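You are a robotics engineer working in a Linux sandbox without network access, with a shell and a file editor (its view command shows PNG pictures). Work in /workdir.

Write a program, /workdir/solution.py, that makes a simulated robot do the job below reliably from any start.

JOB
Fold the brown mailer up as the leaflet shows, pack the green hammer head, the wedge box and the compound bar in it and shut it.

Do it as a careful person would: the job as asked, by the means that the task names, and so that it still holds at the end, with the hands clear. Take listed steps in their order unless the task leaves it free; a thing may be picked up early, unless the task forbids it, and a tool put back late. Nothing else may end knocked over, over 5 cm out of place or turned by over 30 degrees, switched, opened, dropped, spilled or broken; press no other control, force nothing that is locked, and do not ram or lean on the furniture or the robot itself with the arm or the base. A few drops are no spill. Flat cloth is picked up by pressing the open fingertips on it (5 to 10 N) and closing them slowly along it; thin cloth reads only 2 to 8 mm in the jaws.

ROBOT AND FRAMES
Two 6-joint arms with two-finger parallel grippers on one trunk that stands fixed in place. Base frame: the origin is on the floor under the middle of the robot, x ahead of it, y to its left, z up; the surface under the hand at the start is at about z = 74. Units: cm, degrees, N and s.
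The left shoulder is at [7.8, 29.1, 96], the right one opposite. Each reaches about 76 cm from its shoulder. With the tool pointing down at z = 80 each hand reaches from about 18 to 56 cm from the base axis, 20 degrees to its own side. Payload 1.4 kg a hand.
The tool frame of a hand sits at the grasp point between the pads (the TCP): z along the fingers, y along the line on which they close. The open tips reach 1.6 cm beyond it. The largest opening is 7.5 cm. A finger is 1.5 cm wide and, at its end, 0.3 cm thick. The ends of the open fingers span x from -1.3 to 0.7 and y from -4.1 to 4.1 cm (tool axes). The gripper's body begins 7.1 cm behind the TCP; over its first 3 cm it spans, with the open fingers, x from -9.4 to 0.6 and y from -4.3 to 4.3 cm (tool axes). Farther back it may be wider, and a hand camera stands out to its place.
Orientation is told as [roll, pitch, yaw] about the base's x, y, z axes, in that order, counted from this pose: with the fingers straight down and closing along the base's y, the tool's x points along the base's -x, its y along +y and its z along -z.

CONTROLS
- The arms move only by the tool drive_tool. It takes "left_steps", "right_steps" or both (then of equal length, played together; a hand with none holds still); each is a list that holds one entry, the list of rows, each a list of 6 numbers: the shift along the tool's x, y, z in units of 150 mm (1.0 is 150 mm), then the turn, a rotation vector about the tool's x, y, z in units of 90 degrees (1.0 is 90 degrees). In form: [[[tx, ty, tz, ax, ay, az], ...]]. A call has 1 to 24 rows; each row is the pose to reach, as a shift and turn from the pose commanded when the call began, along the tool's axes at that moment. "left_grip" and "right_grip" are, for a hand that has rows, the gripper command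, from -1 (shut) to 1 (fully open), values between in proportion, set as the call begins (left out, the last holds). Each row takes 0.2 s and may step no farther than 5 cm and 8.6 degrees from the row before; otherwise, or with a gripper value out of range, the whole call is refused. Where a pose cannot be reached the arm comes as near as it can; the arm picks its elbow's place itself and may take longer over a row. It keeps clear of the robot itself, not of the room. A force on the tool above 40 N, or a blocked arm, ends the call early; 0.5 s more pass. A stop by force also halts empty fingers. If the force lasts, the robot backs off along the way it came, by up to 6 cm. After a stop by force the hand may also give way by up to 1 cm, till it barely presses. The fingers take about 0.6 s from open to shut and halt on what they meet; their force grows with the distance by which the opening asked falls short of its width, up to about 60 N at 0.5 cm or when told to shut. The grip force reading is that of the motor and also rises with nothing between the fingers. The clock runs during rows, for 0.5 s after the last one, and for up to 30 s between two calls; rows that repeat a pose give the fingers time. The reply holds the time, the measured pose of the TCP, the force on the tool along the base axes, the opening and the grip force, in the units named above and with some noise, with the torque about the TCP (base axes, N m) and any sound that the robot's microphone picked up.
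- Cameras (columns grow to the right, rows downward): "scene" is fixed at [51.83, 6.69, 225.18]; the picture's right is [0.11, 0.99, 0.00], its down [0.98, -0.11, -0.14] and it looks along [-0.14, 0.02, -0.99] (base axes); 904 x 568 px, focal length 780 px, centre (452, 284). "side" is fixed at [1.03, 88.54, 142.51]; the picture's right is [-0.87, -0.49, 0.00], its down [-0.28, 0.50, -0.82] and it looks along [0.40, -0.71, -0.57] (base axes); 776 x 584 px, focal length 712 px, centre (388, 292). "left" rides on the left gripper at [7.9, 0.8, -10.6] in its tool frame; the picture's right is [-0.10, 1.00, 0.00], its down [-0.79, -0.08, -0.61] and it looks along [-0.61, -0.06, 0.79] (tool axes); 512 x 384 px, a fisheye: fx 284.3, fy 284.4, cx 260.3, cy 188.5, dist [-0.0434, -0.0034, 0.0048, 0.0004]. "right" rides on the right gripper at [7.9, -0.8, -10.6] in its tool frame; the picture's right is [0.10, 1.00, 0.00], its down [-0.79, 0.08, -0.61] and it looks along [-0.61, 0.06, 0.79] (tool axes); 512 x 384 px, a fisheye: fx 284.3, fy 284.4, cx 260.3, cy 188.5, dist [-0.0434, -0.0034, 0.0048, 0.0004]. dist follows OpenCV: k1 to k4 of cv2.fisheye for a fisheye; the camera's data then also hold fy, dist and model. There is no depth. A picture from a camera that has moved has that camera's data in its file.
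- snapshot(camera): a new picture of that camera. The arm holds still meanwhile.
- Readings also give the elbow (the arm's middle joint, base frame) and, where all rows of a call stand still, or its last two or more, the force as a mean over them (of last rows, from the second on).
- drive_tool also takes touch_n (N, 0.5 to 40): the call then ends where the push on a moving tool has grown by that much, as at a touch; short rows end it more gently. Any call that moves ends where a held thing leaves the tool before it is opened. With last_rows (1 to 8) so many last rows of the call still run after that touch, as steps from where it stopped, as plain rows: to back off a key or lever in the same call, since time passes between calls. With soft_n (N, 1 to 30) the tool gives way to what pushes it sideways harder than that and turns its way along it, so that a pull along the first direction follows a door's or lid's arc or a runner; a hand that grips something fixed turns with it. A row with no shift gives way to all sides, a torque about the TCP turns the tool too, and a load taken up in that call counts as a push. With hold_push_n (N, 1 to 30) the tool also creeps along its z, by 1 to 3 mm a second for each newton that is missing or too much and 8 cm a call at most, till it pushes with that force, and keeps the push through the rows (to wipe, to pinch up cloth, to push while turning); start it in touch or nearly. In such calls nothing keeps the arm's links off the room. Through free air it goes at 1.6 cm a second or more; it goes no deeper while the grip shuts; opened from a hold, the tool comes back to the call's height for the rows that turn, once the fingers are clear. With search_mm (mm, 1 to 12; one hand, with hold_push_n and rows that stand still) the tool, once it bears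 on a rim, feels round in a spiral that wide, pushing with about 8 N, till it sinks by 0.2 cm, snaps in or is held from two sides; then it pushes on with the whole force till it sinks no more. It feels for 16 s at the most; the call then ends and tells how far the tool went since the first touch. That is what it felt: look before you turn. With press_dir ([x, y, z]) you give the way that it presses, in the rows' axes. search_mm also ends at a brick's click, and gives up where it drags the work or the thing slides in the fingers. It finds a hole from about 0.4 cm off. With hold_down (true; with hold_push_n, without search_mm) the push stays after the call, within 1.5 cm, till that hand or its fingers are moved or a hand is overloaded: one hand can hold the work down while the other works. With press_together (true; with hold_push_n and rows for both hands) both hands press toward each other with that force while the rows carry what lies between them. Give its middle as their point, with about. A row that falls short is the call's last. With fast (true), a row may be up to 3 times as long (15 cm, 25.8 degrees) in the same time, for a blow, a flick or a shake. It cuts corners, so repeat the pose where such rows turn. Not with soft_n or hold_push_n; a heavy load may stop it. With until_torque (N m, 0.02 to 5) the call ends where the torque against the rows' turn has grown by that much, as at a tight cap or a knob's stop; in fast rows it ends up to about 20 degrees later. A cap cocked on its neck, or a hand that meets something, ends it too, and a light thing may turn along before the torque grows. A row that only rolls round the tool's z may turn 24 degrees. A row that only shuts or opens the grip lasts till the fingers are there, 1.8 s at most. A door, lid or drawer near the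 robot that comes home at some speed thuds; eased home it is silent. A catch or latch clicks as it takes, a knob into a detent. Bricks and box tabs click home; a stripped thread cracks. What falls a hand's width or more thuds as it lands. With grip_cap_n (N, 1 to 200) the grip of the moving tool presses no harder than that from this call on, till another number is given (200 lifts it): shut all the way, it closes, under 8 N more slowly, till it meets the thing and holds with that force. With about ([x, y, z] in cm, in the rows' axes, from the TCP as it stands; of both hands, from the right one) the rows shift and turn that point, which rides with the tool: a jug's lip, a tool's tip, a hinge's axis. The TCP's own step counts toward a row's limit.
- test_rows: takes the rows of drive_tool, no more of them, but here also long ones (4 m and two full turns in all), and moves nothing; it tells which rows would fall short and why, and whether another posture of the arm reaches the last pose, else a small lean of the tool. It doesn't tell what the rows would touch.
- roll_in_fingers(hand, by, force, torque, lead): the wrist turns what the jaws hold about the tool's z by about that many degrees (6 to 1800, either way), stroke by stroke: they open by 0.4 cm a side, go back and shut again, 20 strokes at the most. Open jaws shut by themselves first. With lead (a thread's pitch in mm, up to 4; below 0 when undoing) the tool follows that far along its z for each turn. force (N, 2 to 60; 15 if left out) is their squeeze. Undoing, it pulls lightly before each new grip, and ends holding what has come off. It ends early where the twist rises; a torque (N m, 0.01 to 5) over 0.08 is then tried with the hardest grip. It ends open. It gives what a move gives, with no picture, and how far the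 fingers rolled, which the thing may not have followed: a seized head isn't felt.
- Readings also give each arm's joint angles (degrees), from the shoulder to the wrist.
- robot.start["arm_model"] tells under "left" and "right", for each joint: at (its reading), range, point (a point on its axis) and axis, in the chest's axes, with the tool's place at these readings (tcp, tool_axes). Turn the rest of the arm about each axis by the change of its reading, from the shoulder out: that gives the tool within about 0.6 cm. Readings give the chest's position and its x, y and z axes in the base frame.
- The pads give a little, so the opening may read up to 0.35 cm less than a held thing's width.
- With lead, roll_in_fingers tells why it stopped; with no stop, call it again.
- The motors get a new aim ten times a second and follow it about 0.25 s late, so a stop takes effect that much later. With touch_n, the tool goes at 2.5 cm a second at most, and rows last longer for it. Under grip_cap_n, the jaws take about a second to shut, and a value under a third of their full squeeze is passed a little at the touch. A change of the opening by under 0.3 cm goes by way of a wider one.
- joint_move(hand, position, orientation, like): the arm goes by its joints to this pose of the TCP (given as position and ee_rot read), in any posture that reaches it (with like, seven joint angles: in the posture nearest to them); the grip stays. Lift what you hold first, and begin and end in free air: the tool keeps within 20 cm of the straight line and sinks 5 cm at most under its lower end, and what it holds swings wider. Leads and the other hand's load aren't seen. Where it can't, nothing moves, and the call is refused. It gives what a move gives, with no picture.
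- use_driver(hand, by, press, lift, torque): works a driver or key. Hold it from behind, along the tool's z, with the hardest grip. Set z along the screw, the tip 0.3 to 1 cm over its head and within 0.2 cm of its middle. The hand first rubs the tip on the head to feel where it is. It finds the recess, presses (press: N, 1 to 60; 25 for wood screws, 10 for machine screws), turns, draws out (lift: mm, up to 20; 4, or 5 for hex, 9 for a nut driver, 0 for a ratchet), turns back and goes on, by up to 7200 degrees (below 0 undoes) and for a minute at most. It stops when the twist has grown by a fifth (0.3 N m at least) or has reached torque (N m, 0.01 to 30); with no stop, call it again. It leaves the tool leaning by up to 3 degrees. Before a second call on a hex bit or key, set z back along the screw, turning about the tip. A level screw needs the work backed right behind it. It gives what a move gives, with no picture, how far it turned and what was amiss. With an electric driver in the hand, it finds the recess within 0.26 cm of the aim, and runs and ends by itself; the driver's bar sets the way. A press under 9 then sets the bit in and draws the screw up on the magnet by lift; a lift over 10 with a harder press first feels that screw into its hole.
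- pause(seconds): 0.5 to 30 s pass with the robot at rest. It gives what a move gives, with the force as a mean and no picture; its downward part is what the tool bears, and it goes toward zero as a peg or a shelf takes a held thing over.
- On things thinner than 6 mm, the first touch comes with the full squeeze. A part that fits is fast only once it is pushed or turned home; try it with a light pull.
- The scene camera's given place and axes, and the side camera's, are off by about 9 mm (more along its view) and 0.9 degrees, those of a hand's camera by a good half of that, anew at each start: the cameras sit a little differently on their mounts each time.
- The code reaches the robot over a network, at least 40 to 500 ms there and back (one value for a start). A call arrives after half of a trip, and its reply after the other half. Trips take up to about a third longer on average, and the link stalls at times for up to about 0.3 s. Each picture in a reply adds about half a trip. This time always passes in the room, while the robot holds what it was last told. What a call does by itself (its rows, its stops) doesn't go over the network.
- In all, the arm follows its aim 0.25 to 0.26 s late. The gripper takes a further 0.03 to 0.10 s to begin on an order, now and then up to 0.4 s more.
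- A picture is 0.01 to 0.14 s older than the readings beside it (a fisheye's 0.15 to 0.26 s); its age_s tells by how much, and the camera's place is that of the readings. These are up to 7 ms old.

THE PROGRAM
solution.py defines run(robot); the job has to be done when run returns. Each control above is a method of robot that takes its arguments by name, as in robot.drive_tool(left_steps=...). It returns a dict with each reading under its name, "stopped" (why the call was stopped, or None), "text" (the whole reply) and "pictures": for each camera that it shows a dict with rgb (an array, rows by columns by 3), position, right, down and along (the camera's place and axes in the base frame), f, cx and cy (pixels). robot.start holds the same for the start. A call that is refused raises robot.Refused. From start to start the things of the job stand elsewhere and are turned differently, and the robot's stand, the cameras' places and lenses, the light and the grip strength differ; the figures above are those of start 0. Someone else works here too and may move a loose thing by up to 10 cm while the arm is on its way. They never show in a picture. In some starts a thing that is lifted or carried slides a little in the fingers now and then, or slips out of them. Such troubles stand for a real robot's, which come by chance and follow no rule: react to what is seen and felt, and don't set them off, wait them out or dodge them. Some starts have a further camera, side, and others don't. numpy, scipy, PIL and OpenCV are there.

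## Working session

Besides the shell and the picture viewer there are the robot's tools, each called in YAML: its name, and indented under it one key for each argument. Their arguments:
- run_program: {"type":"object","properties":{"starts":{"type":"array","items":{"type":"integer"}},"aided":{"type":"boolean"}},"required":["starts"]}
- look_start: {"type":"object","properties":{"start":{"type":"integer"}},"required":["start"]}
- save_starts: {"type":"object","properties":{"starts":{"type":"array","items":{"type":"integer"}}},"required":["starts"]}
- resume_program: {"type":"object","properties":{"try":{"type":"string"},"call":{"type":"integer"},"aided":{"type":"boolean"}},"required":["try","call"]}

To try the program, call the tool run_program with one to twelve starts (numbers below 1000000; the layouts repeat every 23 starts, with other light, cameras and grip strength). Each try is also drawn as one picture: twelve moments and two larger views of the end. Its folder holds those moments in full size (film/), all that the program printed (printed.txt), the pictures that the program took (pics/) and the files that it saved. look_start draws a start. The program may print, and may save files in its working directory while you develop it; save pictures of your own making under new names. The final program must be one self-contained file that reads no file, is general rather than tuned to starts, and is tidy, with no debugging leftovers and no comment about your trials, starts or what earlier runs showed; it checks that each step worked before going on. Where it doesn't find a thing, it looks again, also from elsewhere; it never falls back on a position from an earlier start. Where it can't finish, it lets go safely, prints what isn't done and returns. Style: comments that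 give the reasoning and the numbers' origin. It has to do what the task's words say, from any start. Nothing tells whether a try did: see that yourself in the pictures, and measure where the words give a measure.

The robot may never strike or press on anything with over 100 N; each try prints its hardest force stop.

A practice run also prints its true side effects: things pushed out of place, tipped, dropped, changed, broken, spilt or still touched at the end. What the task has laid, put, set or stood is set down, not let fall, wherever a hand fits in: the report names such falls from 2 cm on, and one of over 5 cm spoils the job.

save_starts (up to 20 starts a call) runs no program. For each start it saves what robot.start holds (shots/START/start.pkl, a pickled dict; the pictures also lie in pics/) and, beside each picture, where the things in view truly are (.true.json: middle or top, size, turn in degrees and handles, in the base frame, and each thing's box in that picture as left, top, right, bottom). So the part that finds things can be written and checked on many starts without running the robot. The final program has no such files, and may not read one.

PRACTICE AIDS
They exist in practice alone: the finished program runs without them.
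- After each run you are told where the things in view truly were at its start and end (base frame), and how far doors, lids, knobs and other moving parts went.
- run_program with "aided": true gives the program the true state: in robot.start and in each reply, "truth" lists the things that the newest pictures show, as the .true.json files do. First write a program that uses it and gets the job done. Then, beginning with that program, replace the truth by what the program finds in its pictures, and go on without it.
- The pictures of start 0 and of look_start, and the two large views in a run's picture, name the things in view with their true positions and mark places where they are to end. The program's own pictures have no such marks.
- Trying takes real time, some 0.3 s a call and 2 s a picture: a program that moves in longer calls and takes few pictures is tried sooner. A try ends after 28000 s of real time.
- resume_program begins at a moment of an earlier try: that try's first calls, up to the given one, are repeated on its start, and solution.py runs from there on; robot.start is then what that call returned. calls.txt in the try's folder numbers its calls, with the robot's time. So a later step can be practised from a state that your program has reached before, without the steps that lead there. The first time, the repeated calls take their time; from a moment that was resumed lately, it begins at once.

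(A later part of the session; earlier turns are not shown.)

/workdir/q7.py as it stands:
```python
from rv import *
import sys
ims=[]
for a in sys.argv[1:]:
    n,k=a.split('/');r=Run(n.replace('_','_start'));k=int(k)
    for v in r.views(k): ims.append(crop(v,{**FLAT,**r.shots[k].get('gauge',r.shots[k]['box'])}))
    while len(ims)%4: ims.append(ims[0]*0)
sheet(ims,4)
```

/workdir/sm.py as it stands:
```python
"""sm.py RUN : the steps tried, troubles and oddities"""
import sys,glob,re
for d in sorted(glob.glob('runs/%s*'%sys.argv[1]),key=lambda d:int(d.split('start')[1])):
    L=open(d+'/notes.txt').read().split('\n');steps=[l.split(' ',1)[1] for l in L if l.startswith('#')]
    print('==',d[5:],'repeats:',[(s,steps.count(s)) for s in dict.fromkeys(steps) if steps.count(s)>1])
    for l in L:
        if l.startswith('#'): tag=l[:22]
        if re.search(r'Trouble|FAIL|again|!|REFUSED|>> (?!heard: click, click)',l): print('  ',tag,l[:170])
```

run_program:
  starts: [11,2,3,5,6,7,8,9]
  aided: true

```text
start 11: the program ran to its end; ended at 812 s after 582 calls; force stops 0; side effects: none; picture: runs/055_start11/film.png
truly, at the start (base frame, cm): brown mailer middle [40.1, -2.9, 74.1], turned -60.0 degrees; green hammer head middle [54.1, 44.7, 75.1], turned -176.0 degrees; brown mailer inside top [40.4, -2.7, 74.3], turned -60.0 degrees; wedge box middle [33.2, -22.1, 74.9], turned -35.0 degrees; compound bar middle [62.1, -19.1, 74.9], turned 109.0 degrees; brown mailer left outer wall middle [33.2, 8.9, 74.1], turned to 0.0 degrees (shut 90.0, open 0.0); brown mailer left wall top middle [31.4, 12.1, 74.1], turned to 0.0 degrees (shut 90.0, open 0.0); brown mailer right front ear middle [38.4, -18.6, 74.1], turned to -0.0 degrees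 (shut 90.0, open 0.0); brown mailer left inner wall middle [29.5, 15.3, 74.1], turned to 0.0 degrees (shut 90.0, open 0.0); brown mailer left front ear middle [25.6, 3.4, 74.1], turned to -0.0 degrees (shut 90.0, open 0.0); brown mailer left back ear middle [41.8, 12.8, 74.1], turned to 0.0 degrees (shut 90.0, open 0.0); brown mailer front wall middle [31.9, -7.7, 74.1], turned to 0.0 degrees (shut 90.0, open 0.0); brown mailer right outer wall middle [47.0, -14.8, 74.1], turned to 0.0 degrees (shut 90.0, open 0.0); brown mailer right wall top middle [48.8, -17.9, 74.1], turned to 0.0 degrees (shut 90.0, open 0.0); brown mailer right inner wall middle [50.6, -21.1, 74.1], turned to 0.0 degrees (shut 90.0, open 0.0); brown mailer back wall middle [48.3, 1.9, 74.1], turned to -0.0 degrees (shut 90.0, open 0.0)
truly, at the end (base frame, cm): brown mailer middle [39.1, -0.4, 74.1], turned -91.0 degrees; green hammer head middle [39.1, 4.6, 75.4], turned 89.0 degrees; brown mailer inside top [39.5, -0.4, 74.3], turned -91.0 degrees; brown mailer left wall top middle [39.3, 9.6, 80.9], turned to 82.0 degrees (shut 90.0, open 0.0); brown mailer right wall top middle [38.9, -10.4, 80.9], turned to 82.4 degrees (shut 90.0, open 0.0); brown mailer left front ear middle [35.7, 9.7, 77.5], turned to 89.5 degrees (shut 90.0, open 0.0); brown mailer right front ear middle [35.3, -10.3, 77.5], turned to 89.5 degrees (shut 90.0, open 0.0); brown mailer left outer wall middle [39.4, 10.0, 77.5], turned to 89.6 degrees (shut 90.0, open 0.0); brown mailer right outer wall middle [38.9, -10.7, 77.5], turned to 89.6 degrees (shut 90.0, open 0.0); brown mailer left inner wall middle [39.3, 9.3, 77.6], turned to 97.3 degrees (shut 90.0, open 0.0); brown mailer right inner wall middle [38.9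, -10.0, 77.6], turned to 96.9 degrees (shut 90.0, open 0.0); brown mailer left lid wing middle [39.4, 8.7, 78.1], turned to 93.5 degrees (shut 90.0, open 0.0); brown mailer right lid wing middle [39.0, -9.4, 78.1], turned to 94.0 degrees (shut 90.0, open 0.0); brown mailer right back ear middle [42.3, -10.5, 77.3], turned to 89.6 degrees (shut 90.0, open 0.0); brown mailer left back ear middle [42.7, 9.6, 77.3], turned to 89.6 degrees (shut 90.0, open 0.0); brown mailer lid middle [39.2, -0.4, 80.6], turned to 91.1 degrees (shut 90.0, open 0.0)
truly, parts that move: brown mailer left outer wall turns from 90 (shut) to 0 (open) degrees: 0 at the start, -0.1 to 90.4 on the way, 89.6 at the end; brown mailer left wall top turns from 90 (shut) to 0 (open) degrees: 0 at the start, -0.1 to 98.3 on the way, 82 at the end; brown mailer right front ear turns from 90 (shut) to 0 (open) degrees: -0 at the start, -0 to 152.5 on the way, 89.5 at the end; brown mailer left inner wall turns from 90 (shut) to 0 (open) degrees: 0 at the start, 0 to 110.9 on the way, 97.3 at the end; brown mailer left front ear turns from 90 (shut) to 0 (open) degrees: -0 at the start, -0 to 149.9 on the way, 89.5 at the end; brown mailer left back ear turns from 90 (shut) to 0 (open) degrees: 0 at the start, -12.9 to 143.2 on the way, 89.6 at the end; brown mailer front wall turns from 90 (shut) to 0 (open) degrees: 0 at the start, 0 to 129.8 on the way, 86.2 at the end; brown mailer right outer wall turns from 90 (shut) to 0 (open) degrees: 0 at the start, 0 to 90.5 on the way, 89.6 at the end
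  SEE 76 0.96 | t811 39.1 -0.4 -91 li=91

start 2: the program ran to its end; ended at 672 s after 593 calls; force stops 0; side effects: none; picture: runs/055_start2/film.png
truly, at the start (base frame, cm): brown mailer middle [44.7, 27.4, 74.1], turned 124.0 degrees; green hammer head middle [39.2, 56.4, 75.1], turned 12.0 degrees; brown mailer inside top [44.3, 27.2, 74.3], turned 124.0 degrees; wedge box middle [36.9, -20.6, 74.9], turned -179.0 degrees; compound bar middle [56.5, -10.0, 74.9], turned 89.0 degrees; brown mailer right lid wing middle [22.4, 26.6, 74.1], turned to 0.0 degrees (shut 90.0, open 0.0); brown mailer right back ear middle [29.8, 32.8, 74.1], turned to 0.0 degrees (shut 90.0, open 0.0); brown mailer left lid wing middle [35.5, 7.1, 74.1], turned to 0.0 degrees (shut 90.0, open 0.0); brown mailer lid middle [29.0, 16.9, 74.1], turned to -0.0 degrees (shut 90.0, open 0.0); brown mailer back wall middle [36.7, 22.1, 74.1], turned to -0.0 degrees (shut 90.0, open 0.0); brown mailer tuck flap middle [21.5, 11.9, 74.1], turned to -0.0 degrees (shut 90.0, open 0.0); brown mailer right outer wall middle [37.0, 38.8, 74.1], turned to 0.0 degrees (shut 90.0, open 0.0); brown mailer right wall top middle [35.0, 41.8, 74.1], turned to 0.0 degrees (shut 90.0, open 0.0); brown mailer right inner wall middle [33.0, 44.8, 74.1], turned to 0.0 degrees (shut 90.0, open 0.0); brown mailer left back ear middle [44.0, 11.6, 74.1], turned to 0.0 degrees (shut 90.0, open 0.0); brown mailer right front ear middle [45.3, 43.2, 74.1], turned to -0.0 degrees (shut 90.0, open 0.0)
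truly, at the end (base frame, cm): brown mailer middle [42.5, 1.3, 74.1], turned -86.0 degrees; green hammer head middle [39.2, 56.4, 75.1], turned 12.0 degrees; brown mailer inside top [42.9, 1.3, 74.3], turned -86.0 degrees; wedge box middle [39.8, -39.8, 74.9], turned 162.0 degrees; compound bar middle [51.9, -39.6, 74.9], turned -13.0 degrees; brown mailer right inner wall middle [43.3, -11.3, 82.4], turned to 66.5 degrees (shut 90.0, open 0.0); brown mailer left inner wall middle [41.1, 22.3, 74.2], turned to 0.2 degrees (shut 90.0, open 0.0); brown mailer right wall top middle [43.4, -13.4, 79.6], turned to 15.1 degrees (shut 90.0, open 0.0); brown mailer left wall top middle [41.4, 18.7, 74.2], turned to 0.4 degrees (shut 90.0, open 0.0); brown mailer left lid wing middle [51.6, 13.6, 86.3], turned to 1.3 degrees (shut 90.0, open 0.0); brown mailer left front ear middle [36.8, 11.5, 78.2], turned to 78.1 degrees (shut 90.0, open 0.0); brown mailer right front ear middle [38.2, -9.1, 78.2], turned to 88.0 degrees (shut 90.0, open 0.0); brown mailer left outer wall middle [41.6, 15.0, 74.2], turned to 0.0 degrees (shut 90.0, open 0.0); brown mailer right outer wall middle [43.3, -11.1, 76.8], turned to 50.6 degrees (shut 90.0, open 0.0); brown mailer left back ear middle [46.4, 12.3, 78.0], turned to 75.2 degrees (shut 90.0, open 0.0); brown mailer right lid wing middle [53.2, -9.7, 86.3], turned to -1.2 degrees (shut 90.0, open 0.0)
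truly, parts that move: brown mailer right lid wing turns from 90 (shut) to 0 (open) degrees: 0 at the start, -3.1 to 0.3 on the way, -1.2 at the end; brown mailer right back ear turns from 90 (shut) to 0 (open) degrees: 0 at the start, -6 to 163.6 on the way, 85.3 at the end; brown mailer left lid wing turns from 90 (shut) to 0 (open) degrees: 0 at the start, 0 to 1.5 on the way, 1.3 at the end; brown mailer lid turns from 90 (shut) to 0 (open) degrees: -0 at the start, -0.7 to 8.9 on the way, 0.1 at the end; brown mailer back wall turns from 90 (shut) to 0 (open) degrees: -0 at the start, -0.1 to 139 on the way, 72.5 at the end; brown mailer tuck flap turns from 90 (shut) to 0 (open) degrees: -0 at the start, -0 to 0.6 on the way, 0.4 at the end; brown mailer right outer wall turns from 90 (shut) to 0 (open) degrees: 0 at the start, 0 to 91.7 on the way, 50.6 at the end; brown mailer right wall top turns from 90 (shut) to 0 (open) degrees: 0 at the start, -10.2 to 77.6 on the way, 15.1 at the end
FAIL lock the right side Trouble('five tries did not do it') [('job', 1581), ('fold', 1592), ('achieve', 1569), ('require', 215)]

start 3: the program ran to its end; ended at 675 s after 499 calls; force stops 0; side effects: post box right front ear is still touched; post box right side is still touched; post box right roll is still touched; post box right inner is still touched; picture: runs/055_start3/film.png
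truly, at the start (base frame, cm): brown mailer middle [33.0, 6.6, 74.1], turned -100.0 degrees; green hammer head middle [24.3, 43.4, 75.1], turned -19.0 degrees; brown mailer inside top [33.4, 6.5, 74.3], turned -100.0 degrees; wedge box middle [27.6, -23.9, 74.9], turned 25.0 degrees; compound bar middle [45.8, -16.4, 74.9], turned 21.0 degrees; brown mailer left front ear middle [26.1, 20.8, 74.1], turned to -0.0 degrees (shut 90.0, open 0.0); brown mailer left outer wall middle [35.5, 20.1, 74.1], turned to 0.0 degrees (shut 90.0, open 0.0); brown mailer front wall middle [23.7, 8.3, 74.1], turned to 0.0 degrees (shut 90.0, open 0.0); brown mailer right outer wall middle [30.5, -6.9, 74.1], turned to 0.0 degrees (shut 90.0, open 0.0); brown mailer right front ear middle [21.5, -4.3, 74.1], turned to -0.0 degrees (shut 90.0, open 0.0); brown mailer right wall top middle [29.8, -10.5, 74.1], turned to 0.0 degrees (shut 90.0, open 0.0); brown mailer left wall top middle [36.1, 23.7, 74.1], turned to 0.0 degrees (shut 90.0, open 0.0); brown mailer right inner wall middle [29.2, -14.1, 74.1], turned to 0.0 degrees (shut 90.0, open 0.0); brown mailer left inner wall middle [36.8, 27.3, 74.1], turned to 0.0 degrees (shut 90.0, open 0.0); brown mailer left back ear middle [44.5, 17.4, 74.1], turned to 0.0 degrees (shut 90.0, open 0.0); brown mailer back wall middle [42.3, 4.9, 74.1], turned to -0.0 degrees (shut 90.0, open 0.0)
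truly, at the end (base frame, cm): brown mailer middle [43.0, -23.9, 88.7], turned -110.0 degrees; green hammer head middle [24.3, 43.4, 75.1], turned -19.0 degrees; brown mailer inside top [43.4, -23.9, 88.9], turned -110.0 degrees; wedge box middle [36.2, -40.2, 74.9], turned -18.0 degrees; compound bar middle [48.2, -40.0, 74.9], turned -13.0 degrees; brown mailer right front ear middle [36.1, -29.2, 95.9], turned to 85.6 degrees (shut 90.0, open 0.0); brown mailer right outer wall middle [39.0, -33.6, 97.3], turned to 17.2 degrees (shut 90.0, open 0.0); brown mailer right inner wall middle [37.5, -32.8, 101.7], turned to 103.5 degrees (shut 90.0, open 0.0); brown mailer right wall top middle [37.8, -35.6, 100.1], turned to -3.6 degrees (shut 90.0, open 0.0); brown mailer right back ear middle [43.3, -30.3, 99.4], turned to 66.5 degrees (shut 90.0, open 0.0); brown mailer front wall middle [36.4, -21.3, 88.9], turned to 85.8 degrees (shut 90.0, open 0.0); brown mailer right lid wing middle [45.7, -25.6, 107.7], turned to 0.2 degrees (shut 90.0, open 0.0); brown mailer back wall middle [48.8, -22.4, 93.4], turned to 76.5 degrees (shut 90.0, open 0.0); brown mailer lid middle [48.9, -16.7, 100.9], turned to 0.1 degrees (shut 90.0, open 0.0); brown mailer left front ear middle [41.1, -11.9, 82.1], turned to 29.0 degrees (shut 90.0, open 0.0); brown mailer left back ear middle [49.3, -13.7, 86.7], turned to 76.1 degrees (shut 90.0, open 0.0)
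truly, parts that move: brown mailer left front ear turns from 90 (shut) to 0 (open) degrees: -0 at the start, -0 to 149.7 on the way, 29 at the end; brown mailer left outer wall turns from 90 (shut) to 0 (open) degrees: 0 at the start, -0.2 to 3.4 on the way, 0.4 at the end; brown mailer front wall turns from 90 (shut) to 0 (open) degrees: 0 at the start, 0 to 130 on the way, 85.8 at the end; brown mailer right outer wall turns from 90 (shut) to 0 (open) degrees: 0 at the start, 0 to 90.4 on the way, 17.2 at the end; brown mailer right front ear turns from 90 (shut) to 0 (open) degrees: -0 at the start, -0 to 150.7 on the way, 85.6 at the end; brown mailer right wall top turns from 90 (shut) to 0 (open) degrees: 0 at the start, -5.6 to 75.9 on the way, -3.6 at the end; brown mailer left wall top turns from 90 (shut) to 0 (open) degrees: 0 at the start, -0.1 to 10.7 on the way, 1.1 at the end; brown mailer right inner wall turns from 90 (shut) to 0 (open) degrees: 0 at the start, 0 to 113 on the way, 103.5 at the end
FAIL lock the right side Trouble('the mailer does not look as it should') [('job', 1581), ('fold', 1592), ('achieve', 1568), ('see', 1661), ('see', 793), ('require', 215)]

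start 5: the program ran to its end; ended at 838 s after 795 calls; force stops 0; side effects: none; picture: runs/055_start5/film.png
truly, at the start (base frame, cm): brown mailer middle [45.3, 14.6, 74.1], turned -117.0 degrees; green hammer head middle [33.3, 42.4, 75.1], turned 31.0 degrees; brown mailer inside top [45.7, 14.4, 74.3], turned -117.0 degrees; wedge box middle [43.5, -29.6, 74.9], turned 119.0 degrees; compound bar middle [45.0, -20.7, 74.9], turned -12.0 degrees; brown mailer front wall middle [36.9, 18.9, 74.1], turned to 0.0 degrees (shut 90.0, open 0.0); brown mailer right inner wall middle [35.8, -4.2, 74.1], turned to 0.0 degrees (shut 90.0, open 0.0); brown mailer right wall top middle [37.5, -0.9, 74.1], turned to 0.0 degrees (shut 90.0, open 0.0); brown mailer right front ear middle [31.2, 7.5, 74.1], turned to -0.0 degrees (shut 90.0, open 0.0); brown mailer right outer wall middle [39.1, 2.4, 74.1], turned to 0.0 degrees (shut 90.0, open 0.0); brown mailer left front ear middle [42.7, 30.2, 74.1], turned to -0.0 degrees (shut 90.0, open 0.0); brown mailer right back ear middle [47.9, -1.0, 74.1], turned to 0.0 degrees (shut 90.0, open 0.0); brown mailer left outer wall middle [51.5, 26.8, 74.1], turned to 0.0 degrees (shut 90.0, open 0.0); brown mailer back wall middle [53.8, 10.3, 74.1], turned to -0.0 degrees (shut 90.0, open 0.0); brown mailer left wall top middle [53.2, 30.1, 74.1], turned to 0.0 degrees (shut 90.0, open 0.0); brown mailer left back ear middle [59.5, 21.7, 74.1], turned to 0.0 degrees (shut 90.0, open 0.0)
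truly, at the end (base frame, cm): brown mailer middle [42.5, 1.5, 74.1], turned -55.0 degrees; green hammer head middle [39.1, 5.5, 75.4], turned 120.0 degrees; wedge box middle [42.0, 1.4, 75.2], turned -147.0 degrees; compound bar middle [45.4, -2.5, 75.2], turned 34.0 degrees; brown mailer left wall top middle [36.8, 9.8, 80.9], turned to 81.1 degrees (shut 90.0, open 0.0); brown mailer left lid wing middle [37.0, 8.7, 82.2], turned to 94.9 degrees (shut 90.0, open 0.0); brown mailer left outer wall middle [36.6, 10.0, 77.5], turned to 89.7 degrees (shut 90.0, open 0.0); brown mailer left inner wall middle [37.0, 9.5, 77.7], turned to 98.2 degrees (shut 90.0, open 0.0); brown mailer tuck flap middle [36.9, -2.4, 87.2], turned to 42.9 degrees (shut 90.0, open 0.0); brown mailer right lid wing middle [47.4, -6.3, 82.2], turned to 89.0 degrees (shut 90.0, open 0.0); brown mailer right wall top middle [48.2, -6.7, 80.9], turned to 83.4 degrees (shut 90.0, open 0.0); brown mailer lid middle [43.4, 2.2, 84.2], turned to 54.5 degrees (shut 90.0, open 0.0); brown mailer right outer wall middle [48.4, -7.0, 77.5], turned to 89.6 degrees (shut 90.0, open 0.0); brown mailer right inner wall middle [48.0, -6.4, 77.6], turned to 96.0 degrees (shut 90.0, open 0.0); brown mailer front wall middle [37.5, -2.0, 77.5], turned to 90.1 degrees (shut 90.0, open 0.0); brown mailer back wall middle [47.5, 5.0, 77.5], turned to 91.1 degrees (shut 90.0, open 0.0)
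truly, parts that move: brown mailer front wall turns from 90 (shut) to 0 (open) degrees: 0 at the start, 0 to 129.7 on the way, 90.1 at the end; brown mailer right inner wall turns from 90 (shut) to 0 (open) degrees: 0 at the start, -0.2 to 107.6 on the way, 96 at the end; brown mailer right wall top turns from 90 (shut) to 0 (open) degrees: 0 at the start, -0.2 to 99.3 on the way, 83.4 at the end; brown mailer right front ear turns from 90 (shut) to 0 (open) degrees: -0 at the start, -0 to 152 on the way, 89.6 at the end; brown mailer right outer wall turns from 90 (shut) to 0 (open) degrees: 0 at the start, -0.1 to 90.5 on the way, 89.6 at the end; brown mailer left front ear turns from 90 (shut) to 0 (open) degrees: -0 at the start, -0 to 150.7 on the way, 89.6 at the end; brown mailer right back ear turns from 90 (shut) to 0 (open) degrees: 0 at the start, -10.9 to 140.3 on the way, 89.6 at the end; brown mailer left outer wall turns from 90 (shut) to 0 (open) degrees: 0 at the start, -0.1 to 90.4 on the way, 89.7 at the end
FAIL shut the lid Trouble('five tries did not do it') [('job', 1581), ('fold', 1598), ('achieve', 1569), ('require', 215)]

start 6: the program ran to its end; ended at 797 s after 619 calls; force stops 0; side effects: none; picture: runs/055_start6/film.png
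truly, at the start (base frame, cm): brown mailer middle [41.8, -0.3, 74.1], turned -93.0 degrees; green hammer head middle [30.8, 34.7, 75.1], turned -45.0 degrees; brown mailer inside top [42.2, -0.3, 74.3], turned -93.0 degrees; wedge box middle [40.8, -37.6, 74.9], turned 99.0 degrees; compound bar middle [51.2, -18.5, 74.9], turned -165.0 degrees; brown mailer left front ear middle [33.0, 12.8, 74.1], turned to -0.0 degrees (shut 90.0, open 0.0); brown mailer front wall middle [32.3, 0.1, 74.1], turned to 0.0 degrees (shut 90.0, open 0.0); brown mailer left outer wall middle [42.4, 13.4, 74.1], turned to 0.0 degrees (shut 90.0, open 0.0); brown mailer left wall top middle [42.6, 17.0, 74.1], turned to 0.0 degrees (shut 90.0, open 0.0); brown mailer left inner wall middle [42.7, 20.7, 74.1], turned to 0.0 degrees (shut 90.0, open 0.0); brown mailer right front ear middle [31.8, -12.6, 74.1], turned to -0.0 degrees (shut 90.0, open 0.0); brown mailer left back ear middle [51.7, 12.0, 74.1], turned to 0.0 degrees (shut 90.0, open 0.0); brown mailer back wall middle [51.3, -0.8, 74.1], turned to -0.0 degrees (shut 90.0, open 0.0); brown mailer right wall top middle [41.0, -17.7, 74.1], turned to 0.0 degrees (shut 90.0, open 0.0); brown mailer right inner wall middle [40.8, -21.3, 74.1], turned to 0.0 degrees (shut 90.0, open 0.0); brown mailer right outer wall middle [41.2, -14.0, 74.1], turned to 0.0 degrees (shut 90.0, open 0.0)
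truly, at the end (base frame, cm): brown mailer left wall top middle [39.5, 9.8, 80.9], turned to 80.2 degrees (shut 90.0, open 0.0); brown mailer right wall top middle [38.5, -10.2, 80.9], turned to 82.1 degrees (shut 90.0, open 0.0); brown mailer left front ear middle [35.9, 10.0, 77.5], turned to 89.5 degrees (shut 90.0, open 0.0); brown mailer left outer wall middle [39.5, 10.1, 77.5], turned to 89.7 degrees (shut 90.0, open 0.0); brown mailer right outer wall middle [38.5, -10.6, 77.5], turned to 89.6 degrees (shut 90.0, open 0.0); brown mailer right front ear middle [34.9, -10.0, 77.5], turned to 89.5 degrees (shut 90.0, open 0.0); brown mailer left inner wall middle [39.5, 9.4, 77.7], turned to 99.1 degrees (shut 90.0, open 0.0); brown mailer left lid wing middle [39.5, 9.0, 78.1], turned to 90.3 degrees (shut 90.0, open 0.0); brown mailer right inner wall middle [38.5, -9.8, 77.6], turned to 97.3 degrees (shut 90.0, open 0.0); brown mailer lid middle [39.0, -0.2, 80.6], turned to 91.1 degrees (shut 90.0, open 0.0); brown mailer front wall middle [32.6, 0.1, 77.5], turned to 86.2 degrees (shut 90.0, open 0.0); brown mailer tuck flap middle [33.1, 0.1, 77.4], turned to 88.5 degrees (shut 90.0, open 0.0); brown mailer back wall middle [45.1, -0.5, 77.5], turned to 91.1 degrees (shut 90.0, open 0.0); leaflet middle [72.2, 43.1, 87.3], turned -105.0 degrees
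truly, parts that move: brown mailer left front ear turns from 90 (shut) to 0 (open) degrees: -0 at the start, -0 to 152.6 on the way, 89.5 at the end; brown mailer front wall turns from 90 (shut) to 0 (open) degrees: 0 at the start, 0 to 130.1 on the way, 86.2 at the end; brown mailer left outer wall turns from 90 (shut) to 0 (open) degrees: 0 at the start, -0.1 to 90.4 on the way, 89.7 at the end; brown mailer left wall top turns from 90 (shut) to 0 (open) degrees: 0 at the start, -0.1 to 93.1 on the way, 80.2 at the end; brown mailer left inner wall turns from 90 (shut) to 0 (open) degrees: 0 at the start, 0 to 110.7 on the way, 99.1 at the end; brown mailer right front ear turns from 90 (shut) to 0 (open) degrees: -0 at the start, -0 to 151.2 on the way, 89.5 at the end; brown mailer left back ear turns from 90 (shut) to 0 (open) degrees: 0 at the start, -6.9 to 144.1 on the way, 89.6 at the end; brown mailer back wall turns from 90 (shut) to 0 (open) degrees: -0 at the start, -0.1 to 139.6 on the way, 91.1 at the end
  SEE 77 0.97 | t795 39 -0.2 -93 ba=91 li=91 fl=88

start 7: the program ran to its end; ended at 713 s after 640 calls; force stops 0; side effects: none; picture: runs/055_start7/film.png
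truly, at the start (base frame, cm): brown mailer middle [34.9, 0.9, 74.1], turned -90.0 degrees; green hammer head middle [40.5, 47.3, 75.1], turned -118.0 degrees; brown mailer inside top [35.3, 0.9, 74.3], turned -90.0 degrees; wedge box middle [23.8, -25.0, 74.9], turned 45.0 degrees; compound bar middle [46.6, -31.4, 74.9], turned 21.0 degrees; brown mailer right wall top middle [34.9, -16.5, 74.1], turned to 0.0 degrees (shut 90.0, open 0.0); brown mailer right outer wall middle [34.9, -12.8, 74.1], turned to 0.0 degrees (shut 90.0, open 0.0); brown mailer right inner wall middle [34.9, -20.2, 74.1], turned to 0.0 degrees (shut 90.0, open 0.0); brown mailer left outer wall middle [34.9, 14.6, 74.1], turned to 0.0 degrees (shut 90.0, open 0.0); brown mailer left front ear middle [25.6, 13.6, 74.1], turned to -0.0 degrees (shut 90.0, open 0.0); brown mailer left wall top middle [34.9, 18.2, 74.1], turned to 0.0 degrees (shut 90.0, open 0.0); brown mailer right back ear middle [44.3, -11.9, 74.1], turned to 0.0 degrees (shut 90.0, open 0.0); brown mailer left inner wall middle [34.9, 21.9, 74.1], turned to 0.0 degrees (shut 90.0, open 0.0); brown mailer right front ear middle [25.5, -11.9, 74.1], turned to -0.0 degrees (shut 90.0, open 0.0); brown mailer front wall middle [25.4, 0.9, 74.1], turned to 0.0 degrees (shut 90.0, open 0.0); brown mailer left back ear middle [44.3, 13.6, 74.1], turned to 0.0 degrees (shut 90.0, open 0.0)
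truly, at the end (base frame, cm): brown mailer right wall top middle [39.6, -10.3, 80.9], turned to 81.7 degrees (shut 90.0, open 0.0); brown mailer left wall top middle [38.3, 9.7, 80.9], turned to 81.7 degrees (shut 90.0, open 0.0); brown mailer right front ear middle [36.0, -10.5, 77.5], turned to 89.5 degrees (shut 90.0, open 0.0); brown mailer right outer wall middle [39.6, -10.6, 77.5], turned to 89.6 degrees (shut 90.0, open 0.0); brown mailer right inner wall middle [39.6, -9.9, 77.6], turned to 97.7 degrees (shut 90.0, open 0.0); brown mailer left outer wall middle [38.3, 10.0, 77.5], turned to 89.6 degrees (shut 90.0, open 0.0); brown mailer left front ear middle [34.7, 9.5, 77.5], turned to 89.5 degrees (shut 90.0, open 0.0); brown mailer left inner wall middle [38.3, 9.3, 77.6], turned to 97.6 degrees (shut 90.0, open 0.0); brown mailer lid middle [39.0, -0.3, 80.6], turned to 91.1 degrees (shut 90.0, open 0.0); brown mailer front wall middle [32.6, -0.7, 77.5], turned to 86.3 degrees (shut 90.0, open 0.0); brown mailer tuck flap middle [33.0, -0.7, 77.4], turned to 88.5 degrees (shut 90.0, open 0.0); brown mailer back wall middle [45.0, 0.1, 77.5], turned to 91.1 degrees (shut 90.0, open 0.0); leaflet middle [69.3, 48.2, 87.3], turned -95.0 degrees
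truly, parts that move: brown mailer right wall top turns from 90 (shut) to 0 (open) degrees: 0 at the start, -0.1 to 96.6 on the way, 81.7 at the end; brown mailer right outer wall turns from 90 (shut) to 0 (open) degrees: 0 at the start, 0 to 90.4 on the way, 89.6 at the end; brown mailer right inner wall turns from 90 (shut) to 0 (open) degrees: 0 at the start, 0 to 110.5 on the way, 97.7 at the end; brown mailer left outer wall turns from 90 (shut) to 0 (open) degrees: 0 at the start, -0.1 to 90.4 on the way, 89.6 at the end; brown mailer left front ear turns from 90 (shut) to 0 (open) degrees: -0 at the start, -0 to 151.1 on the way, 89.5 at the end; brown mailer left wall top turns from 90 (shut) to 0 (open) degrees: 0 at the start, -0.1 to 92.3 on the way, 81.7 at the end; brown mailer right back ear turns from 90 (shut) to 0 (open) degrees: 0 at the start, -8.8 to 142.3 on the way, 89.6 at the end; brown mailer left inner wall turns from 90 (shut) to 0 (open) degrees: 0 at the start, 0 to 108.4 on the way, 97.6 at the end
  SEE 79 0.95 | t713 38.9 -0.3 -86 ba=91 li=91 fl=88

start 8: the program ran to its end; ended at 998 s after 666 calls; force stops 0; side effects: none; picture: runs/055_start8/film.png
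truly, at the start (base frame, cm): brown mailer middle [42.8, 3.6, 74.1], turned -136.0 degrees; green hammer head middle [56.0, 27.2, 75.1], turned 154.0 degrees; brown mailer inside top [43.1, 3.3, 74.3], turned -136.0 degrees; wedge box middle [30.7, -32.1, 74.9], turned 45.0 degrees; compound bar middle [49.9, -27.4, 74.9], turned 1.0 degrees; brown mailer front wall middle [36.2, 10.4, 74.1], turned to 0.0 degrees (shut 90.0, open 0.0); brown mailer right back ear middle [40.2, -12.0, 74.1], turned to 0.0 degrees (shut 90.0, open 0.0); brown mailer right inner wall middle [27.7, -11.0, 74.1], turned to 0.0 degrees (shut 90.0, open 0.0); brown mailer right front ear middle [27.1, 1.4, 74.1], turned to -0.0 degrees (shut 90.0, open 0.0); brown mailer right wall top middle [30.3, -8.5, 74.1], turned to 0.0 degrees (shut 90.0, open 0.0); brown mailer right lid wing middle [47.6, -18.1, 74.1], turned to 0.0 degrees (shut 90.0, open 0.0); brown mailer right outer wall middle [33.0, -5.9, 74.1], turned to 0.0 degrees (shut 90.0, open 0.0); brown mailer left front ear middle [45.4, 19.2, 74.1], turned to -0.0 degrees (shut 90.0, open 0.0); brown mailer left outer wall middle [52.6, 13.2, 74.1], turned to 0.0 degrees (shut 90.0, open 0.0); brown mailer back wall middle [49.4, -3.2, 74.1], turned to -0.0 degrees (shut 90.0, open 0.0); brown mailer left wall top middle [55.3, 15.7, 74.1], turned to 0.0 degrees (shut 90.0, open 0.0)
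truly, at the end (base frame, cm): brown mailer middle [40.2, -0.4, 74.1], turned -92.0 degrees; brown mailer right wall top middle [39.9, -10.4, 80.9], turned to 81.6 degrees (shut 90.0, open 0.0); brown mailer left wall top middle [40.4, 9.6, 80.9], turned to 81.6 degrees (shut 90.0, open 0.0); brown mailer right front ear middle [36.3, -10.3, 77.5], turned to 89.5 degrees (shut 90.0, open 0.0); brown mailer left front ear middle [36.8, 9.7, 77.5], turned to 89.5 degrees (shut 90.0, open 0.0); brown mailer right outer wall middle [39.9, -10.8, 77.5], turned to 89.6 degrees (shut 90.0, open 0.0); brown mailer left outer wall middle [40.4, 9.9, 77.5], turned to 89.6 degrees (shut 90.0, open 0.0); brown mailer right inner wall middle [39.9, -10.0, 77.6], turned to 97.7 degrees (shut 90.0, open 0.0); brown mailer right lid wing middle [40.0, -9.4, 78.1], turned to 94.2 degrees (shut 90.0, open 0.0); brown mailer left inner wall middle [40.4, 9.2, 77.7], turned to 97.7 degrees (shut 90.0, open 0.0); brown mailer lid middle [40.2, -0.4, 80.6], turned to 91.1 degrees (shut 90.0, open 0.0); brown mailer front wall middle [33.8, -0.2, 77.5], turned to 86.5 degrees (shut 90.0, open 0.0); brown mailer tuck flap middle [34.3, -0.2, 77.4], turned to 88.5 degrees (shut 90.0, open 0.0); brown mailer back wall middle [46.2, -0.6, 77.5], turned to 91.1 degrees (shut 90.0, open 0.0); leaflet middle [75.0, 44.2, 87.3], turned -80.0 degrees
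truly, parts that move: brown mailer front wall turns from 90 (shut) to 0 (open) degrees: 0 at the start, 0 to 130 on the way, 86.5 at the end; brown mailer right back ear turns from 90 (shut) to 0 (open) degrees: 0 at the start, -13.2 to 144.3 on the way, 89.6 at the end; brown mailer right inner wall turns from 90 (shut) to 0 (open) degrees: 0 at the start, 0 to 111 on the way, 97.7 at the end; brown mailer right front ear turns from 90 (shut) to 0 (open) degrees: -0 at the start, -0 to 148.2 on the way, 89.5 at the end; brown mailer right wall top turns from 90 (shut) to 0 (open) degrees: 0 at the start, -0.1 to 99.7 on the way, 81.6 at the end; brown mailer right lid wing turns from 90 (shut) to 0 (open) degrees: 0 at the start, 0 to 172 on the way, 94.2 at the end; brown mailer right outer wall turns from 90 (shut) to 0 (open) degrees: 0 at the start, 0 to 90.5 on the way, 89.6 at the end; brown mailer left front ear turns from 90 (shut) to 0 (open) degrees: -0 at the start, -0 to 149.3 on the way, 89.5 at the end
  SEE 82 0.98 | t995 40.2 -0.4 -92 ba=91 li=91 fl=88

start 9: the program ran to its end; ended at 884 s after 663 calls; force stops 0; side effects: none; picture: runs/055_start9/film.png
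truly, at the start (base frame, cm): brown mailer middle [47.6, 5.2, 74.1], turned 4.0 degrees; green hammer head middle [49.3, 45.9, 75.1], turned -5.0 degrees; brown mailer inside top [47.6, 5.6, 74.3], turned 4.0 degrees; wedge box middle [44.2, -36.3, 74.9], turned 147.0 degrees; compound bar middle [34.7, -33.2, 74.9], turned 22.0 degrees; brown mailer left back ear middle [34.3, 13.7, 74.1], turned to 0.0 degrees (shut 90.0, open 0.0); brown mailer left wall top middle [30.3, 4.1, 74.1], turned to 0.0 degrees (shut 90.0, open 0.0); brown mailer left outer wall middle [33.9, 4.3, 74.1], turned to 0.0 degrees (shut 90.0, open 0.0); brown mailer left inner wall middle [26.6, 3.8, 74.1], turned to 0.0 degrees (shut 90.0, open 0.0); brown mailer left lid wing middle [34.6, 23.3, 74.1], turned to 0.0 degrees (shut 90.0, open 0.0); brown mailer back wall middle [47.0, 14.7, 74.1], turned to -0.0 degrees (shut 90.0, open 0.0); brown mailer left front ear middle [35.5, -5.0, 74.1], turned to -0.0 degrees (shut 90.0, open 0.0); brown mailer lid middle [46.3, 24.0, 74.1], turned to -0.0 degrees (shut 90.0, open 0.0); brown mailer front wall middle [48.3, -4.2, 74.1], turned to 0.0 degrees (shut 90.0, open 0.0); brown mailer tuck flap middle [45.7, 33.0, 74.1], turned to -0.0 degrees (shut 90.0, open 0.0); brown mailer right back ear middle [59.7, 15.5, 74.1], turned to 0.0 degrees (shut 90.0, open 0.0)
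truly, at the end (base frame, cm): brown mailer middle [39.0, -0.4, 74.1], turned -91.0 degrees; brown mailer right wall top middle [38.9, -10.4, 80.9], turned to 82.1 degrees (shut 90.0, open 0.0); brown mailer left wall top middle [39.1, 9.6, 80.9], turned to 82.2 degrees (shut 90.0, open 0.0); brown mailer right front ear middle [35.3, -10.4, 77.5], turned to 89.5 degrees (shut 90.0, open 0.0); brown mailer left front ear middle [35.5, 9.7, 77.5], turned to 89.5 degrees (shut 90.0, open 0.0); brown mailer right outer wall middle [38.9, -10.8, 77.5], turned to 89.6 degrees (shut 90.0, open 0.0); brown mailer left outer wall middle [39.1, 10.0, 77.5], turned to 89.6 degrees (shut 90.0, open 0.0); brown mailer right inner wall middle [38.9, -10.0, 77.6], turned to 97.2 degrees (shut 90.0, open 0.0); brown mailer left inner wall middle [39.1, 9.2, 77.6], turned to 97.1 degrees (shut 90.0, open 0.0); brown mailer lid middle [39.1, -0.4, 80.6], turned to 91.1 degrees (shut 90.0, open 0.0); brown mailer front wall middle [32.7, -0.3, 77.5], turned to 86.2 degrees (shut 90.0, open 0.0); brown mailer tuck flap middle [33.1, -0.3, 77.4], turned to 88.5 degrees (shut 90.0, open 0.0); brown mailer back wall middle [45.1, -0.5, 77.5], turned to 91.1 degrees (shut 90.0, open 0.0)
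truly, parts that move: brown mailer left back ear turns from 90 (shut) to 0 (open) degrees: 0 at the start, -9.3 to 143.1 on the way, 89.6 at the end; brown mailer left wall top turns from 90 (shut) to 0 (open) degrees: 0 at the start, -0.2 to 94.2 on the way, 82.2 at the end; brown mailer left outer wall turns from 90 (shut) to 0 (open) degrees: 0 at the start, -0.1 to 90.4 on the way, 89.6 at the end; brown mailer left inner wall turns from 90 (shut) to 0 (open) degrees: 0 at the start, 0 to 106.2 on the way, 97.1 at the end; brown mailer left lid wing turns from 90 (shut) to 0 (open) degrees: 0 at the start, 0 to 172 on the way, 90.1 at the end; brown mailer back wall turns from 90 (shut) to 0 (open) degrees: -0 at the start, -0.1 to 141.2 on the way, 91.1 at the end; brown mailer left front ear turns from 90 (shut) to 0 (open) degrees: -0 at the start, -0.1 to 150.5 on the way, 89.5 at the end; brown mailer lid turns from 90 (shut) to 0 (open) degrees: -0 at the start, -1.8 to 91.1 on the way, 91.1 at the end
  SEE 84 0.98 | t882 39 -0.4 -91 ba=91 li=91 fl=88
```

```bash
cd /workdir; python3 sm.py 055
```

```text
== 055_start2 repeats: [('lock_side right', 5)]
   #379 lock_side right   SEE 58 0.91 !Rfe 87.3 !Rr 13.3 !Rl 94.8 !Lbe 69.1 | t462 41.9 0.4 -87 Rw=51 Rr=41 Rl=62
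   #425 lock_side right   SEE 59 0.86 !Rl 94.7 !Lbe 69.3 | t471 41.8 0.4 -86 ba=72 Rfe=84
   #425 lock_side right   SEE 60 0.95 !Rfe 85.7 !Rr -14.2 !Rl 83.0 | t510 42.7 1 -84 Rfe=79 Rw=43 Rr=10
   #464 lock_side right   SEE 61 0.95 !Rbe 90.9 | t521 40.8 1.2 -88 Rfe=82 Rbe=97
   #464 lock_side right   SEE 62 0.96 !Rr -21.7 !Rl 84.8 | t564 41.9 1.7 -85 Rfe=86 Rr=7 Rl=57
   #549 lock_side right   SEE 66 0.93 !Rr -11.1 !Rl 90.7 | t672 42.5 1.3 -86
   #549 lock_side right FAIL lock the right side Trouble('five tries did not do it') [('job', 1581), ('fold', 1592), ('achieve', 1569), ('require', 215)]
== 055_start3 repeats: [('lock_side right', 3)]
   #413 lock_side right   SEE 61 0.88 !Rl 98.9 | t559 41.6 -0.4 -90 ba=83
   #413 lock_side right   SEE 62 0.93 !Rl 88.4 | t608 42 -1.1 -90 Rbe=90
   #454 lock_side right   SEE 63 0.87 !Rl 88.4 | t622 40.4 0.4 -90
   #454 lock_side right   again 0.06 | t675  ba=76 Rfe=85 Rbe=66 Rw=17 Rr=-3 Rl=103 Lfe=29
   #454 lock_side right FAIL lock the right side Trouble('the mailer does not look as it should') [('job', 1581), ('fold', 1592), ('achieve', 1568), ('see', 1661), ('see', 793), ('require', 215)
== 055_start5 repeats: [('pack compound bar', 2), ('close', 5), ('fold_wing left', 2), ('shut', 5)]
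   #485 pack compound bar Trouble with the step 'pack the compound bar': the fingers closed to 0.0 cm on the compound bar.
   #767 shut FAIL shut the lid Trouble('five tries did not do it') [('job', 1581), ('fold', 1598), ('achieve', 1569), ('require', 215)]
== 055_start6 repeats: [('raise_front', 2)]
   #123 raise_front    >> stopped in row 4 (right hand): the held thing left the tool; the commanded pose is now the measured one
   #123 raise_front Trouble with the step 'fold the front': stopped in row 4 (right hand): the held thing left the tool; the commanded pose is now the measured one.
   #387 lock_side left   SEE 55 0.94 !Lfe 76.1 | t490 40.6 -0.9 -91 Rbe=90
   #387 lock_side left   SEE 56 0.85 !Lfe 76.2 | t500 40.9 -0.9 -92
== 055_start7 repeats: [('close', 2), ('shut', 2)]
   #386 lock_side left   SEE 57 0.79 !Lfe 74.4 | t430 40.5 -0.1 -89
   #587 shut    >> stopped in row 1 (right hand): the held thing left the tool; the commanded pose is now the measured one
   #587 shut Trouble with the step 'shut the lid': stopped in row 1 (right hand): the held thing left the tool; the commanded pose is now the measured one.
== 055_start8 repeats: [('fold_wing left', 2)]
== 055_start9 repeats: []
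== 055_start11 repeats: []
```

```bash
cd /workdir; for d in runs/053_start{0,1,4,10,19} runs/055*; do echo -n "${d:5} "; awk '/lock_side right/{n++} n==1' $d/notes.txt | awk '/lock_side left/{exit} 1' | grep -E 'half|level|down|shut|pressed' | sed 's/|.*//; s/  */ /g' | tr -d '\n'; echo; done; sed -n '/fold_ears right/,/#464/p' runs/055_start2/notes.txt | cut -c1-130;  sed -n '/fold_ears right/,/#454/p' runs/055_start3/notes.txt | grep SEE; python3 q7.py 055_2/58 055_3/59 055_3/61
```

```text
053_start0  half [-0.5 0.5 0.4] 6.81  level [-0.8 0.5 0.6] 6.8  down [-0.2 1.2 0.7] 4.23  shut [ 0.2 1. -0.2] 0.81  pressed 8 [ 0.3 1.1 -0.1] 0.93  pressed 14 [0.4 1.3 0. ] 0.94 
053_start1  half [-0.4 0.3 0.5] 6.85  level [-0.9 0.6 0.7] 6.83  down [-0.1 0.8 0.7] 4.23  shut [ 0.1 0.6 -0.1] 0.84  pressed 8 [ 0.1 0.7 -0.1] 0.91  pressed 14 [0.1 0.8 0. ] 0.97 
053_start4  half [-0.2 0.3 0.4] 6.84  level [-0.9 0.6 0.7] 6.83  down [-0.4 1. 0.7] 4.16  shut [-0.1 0.8 -0.1] 0.86  pressed 8 [-0.1 0.8 -0.1] 0.91  pressed 14 [-0. 0.9 -0.1] 0.94 
053_start10  half [-0.3 0.3 0.3] 6.77  level [-0.8 0.6 0.8] 6.76  down [-0.1 0.9 0.7] 4.19  shut [ 0.2 0.7 -0.2] 0.84  pressed 8 [ 0.2 0.8 -0.2] 0.92  pressed 14 [ 0.2 0.9 -0.2] 0.91 
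053_start19  half [-0.5 0.3 0.4] 6.83  level [-0.7 0.6 0.7] 6.83  down [-0.1 0.8 0.6] 4.26  shut [ 0.1 0.8 -0.1] 0.84  pressed 8 [ 0.1 0.9 -0.2] 0.94 
055_start11  half [-0.5 0.3 0.5] 6.78  level [-0.7 0.8 1. ] 6.78  down [-0.2 0.8 0.8] 4.21  shut [ 0.2 0.5 -0.1] 0.82  pressed 8 [ 0.2 0.6 -0.1] 0.9  pressed 14 [0.2 0.6 0.4] 0.94 
055_start2  half [-0.4 0.3 0.4] 6.81  level [-0.8 0.8 0.9] 6.81  down [-0.5 1.2 0.9] 4.22  shut [0.1 1. 0.2] 0.83  pressed 8 [0.2 1.1 0.2] 0.9  pressed 14 [0.2 1.2 0.3] 0.93  pressed 21 [-0. 1.7 1.1] 0.92 
055_start3  half [-0.4 0.3 0.3] 6.87  level [-0.7 0.6 0.9] 6.87  down [-0.4 0.7 0.8] 4.26  shut [0.1 0.4 0.2] 0.82  pressed 8 [0.1 0.5 0.1] 0.93  pressed 14 [0.1 0.6 0. ] 0.94  pressed 21 [0. 0.7 0.8] 0.95 
055_start5  half [-0.4 0.3 0.3] 6.78  level [-0.7 0.7 0.8] 6.78  down [-0. 0.6 0.6] 4.19  shut [ 0.4 0.3 -0.3] 0.83  pressed 8 [ 0.4 0.4 -0.4] 0.93  pressed 14 [0.4 0.4 0.3] 0.93 
055_start6  half [-0.4 0.3 0.4] 6.78  level [-0.6 0.5 0.6] 6.78  down [-0. 0.9 0.7] 4.22  shut [ 0.4 0.7 -0.3] 0.87  pressed 8 [ 0.4 0.8 -0.3] 0.92 
055_start7  half [-0.4 0.3 0.4] 6.78  level [-0.8 0.6 0.8] 6.79  down [-0.3 0.8 0.7] 4.2  shut [ 0.1 0.7 -0.2] 0.8  pressed 8 [ 0.2 0.8 -0.2] 0.92  pressed 14 [0.1 0.8 0.2] 0.96 
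055_start8  half [-0.4 0.4 0.4] 6.8  level [-1. 0.8 1. ] 6.82  down [-0.2 1. 0.7] 4.25  shut [ 0.2 0.7 -0.3] 0.85  pressed 8 [ 0.3 0.9 -0.2] 0.93  pressed 14 [ 0.3 1. -0. ] 0.95 
055_start9  half [-0.5 0.3 0.4] 6.82  level [-0.7 0.6 0.9] 6.8  down [-0.2 0.9 0.8] 4.21  shut [ 0.3 0.7 -0.1] 0.85  pressed 8 [ 0.4 0.8 -0.1] 0.89  pressed 14 [ 0.4 0.9 -0. ] 0.88 
#331 fold_ears right
  SEE 54 0.96 | t362 41.2 -0.1 -89
  SEE 55 0.95 | t370 41.2 -0.1 -88
  ear [-0.  -0.4 -0.2] 0.0 | t385 
  ear [-0.1  0.3  0.2] 0.0 | t400 
  SEE 56 0.96 | t404 41.2 -0.1 -88 ba=67 Rfe=79 Rbe=75
#379 lock_side right
  SEE 57 0.95 | t406 41.2 -0.1 -88
  under [-0.2  0.1  0.2] 0.0 | t412 
  up [0.5 0.3 0. ] 6.82 | t418 
  half [-0.4  0.3  0.4] 6.81 | t421 
  propped [-0.   0.3  0.3] 0.01 | t431 
  level [-0.8  0.8  0.9] 6.81 | t442 
  down [-0.5  1.2  0.9] 4.22 | t447 
  shut [0.1 1.  0.2] 0.83 | t449 
  pressed 8 [0.2 1.1 0.2] 0.9 | t450 
  pressed 14 [0.2 1.2 0.3] 0.93 | t451 
  pressed 21 [-0.   1.7  1.1] 0.92 | t452 
  SEE 58 0.91 !Rfe 87.3 !Rr 13.3 !Rl 94.8 !Lbe 69.1 | t462 41.9 0.4 -87 Rw=51 Rr=41 Rl=62
#425 lock_side right
  SEE 59 0.86 !Rl 94.7 !Lbe 69.3 | t471 41.8 0.4 -86 ba=72 Rfe=84
  up [ 0.1  0.2 -0.8] 6.79 | t478 
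  half [ 0.1  0.2 -0.8] 6.79 | t478 
  propped [0.  0.3 0.3] 0.0 | t487 
  level [ 0.4  0.2 -0.7] 6.78 | t497 
  down [ 2.1 -0.4 -2.8] 5.62 | t500 
  shut [ 3.1 -0.5 -3.9] 5.51 | t502 
  SEE 60 0.95 !Rfe 85.7 !Rr -14.2 !Rl 83.0 | t510 42.7 1 -84 Rfe=79 Rw=43 Rr=10
#464 lock_side right
  SEE 56 0.96 | t425 40.9 -0.5 -90
  SEE 57 0.95 | t436 40.9 -0.6 -90
  SEE 58 0.96 | t479 40.9 -0.6 -90 Rfe=81 Rbe=77
  SEE 59 0.95 | t482 40.9 -0.6 -90
  SEE 60 0.92 | t547 41.4 -0.3 -90 Rfe=90 Rw=90 Rr=74 Rl=106
  SEE 61 0.88 !Rl 98.9 | t559 41.6 -0.4 -90 ba=83
  SEE 62 0.93 !Rl 88.4 | t608 42 -1.1 -90 Rbe=90
```

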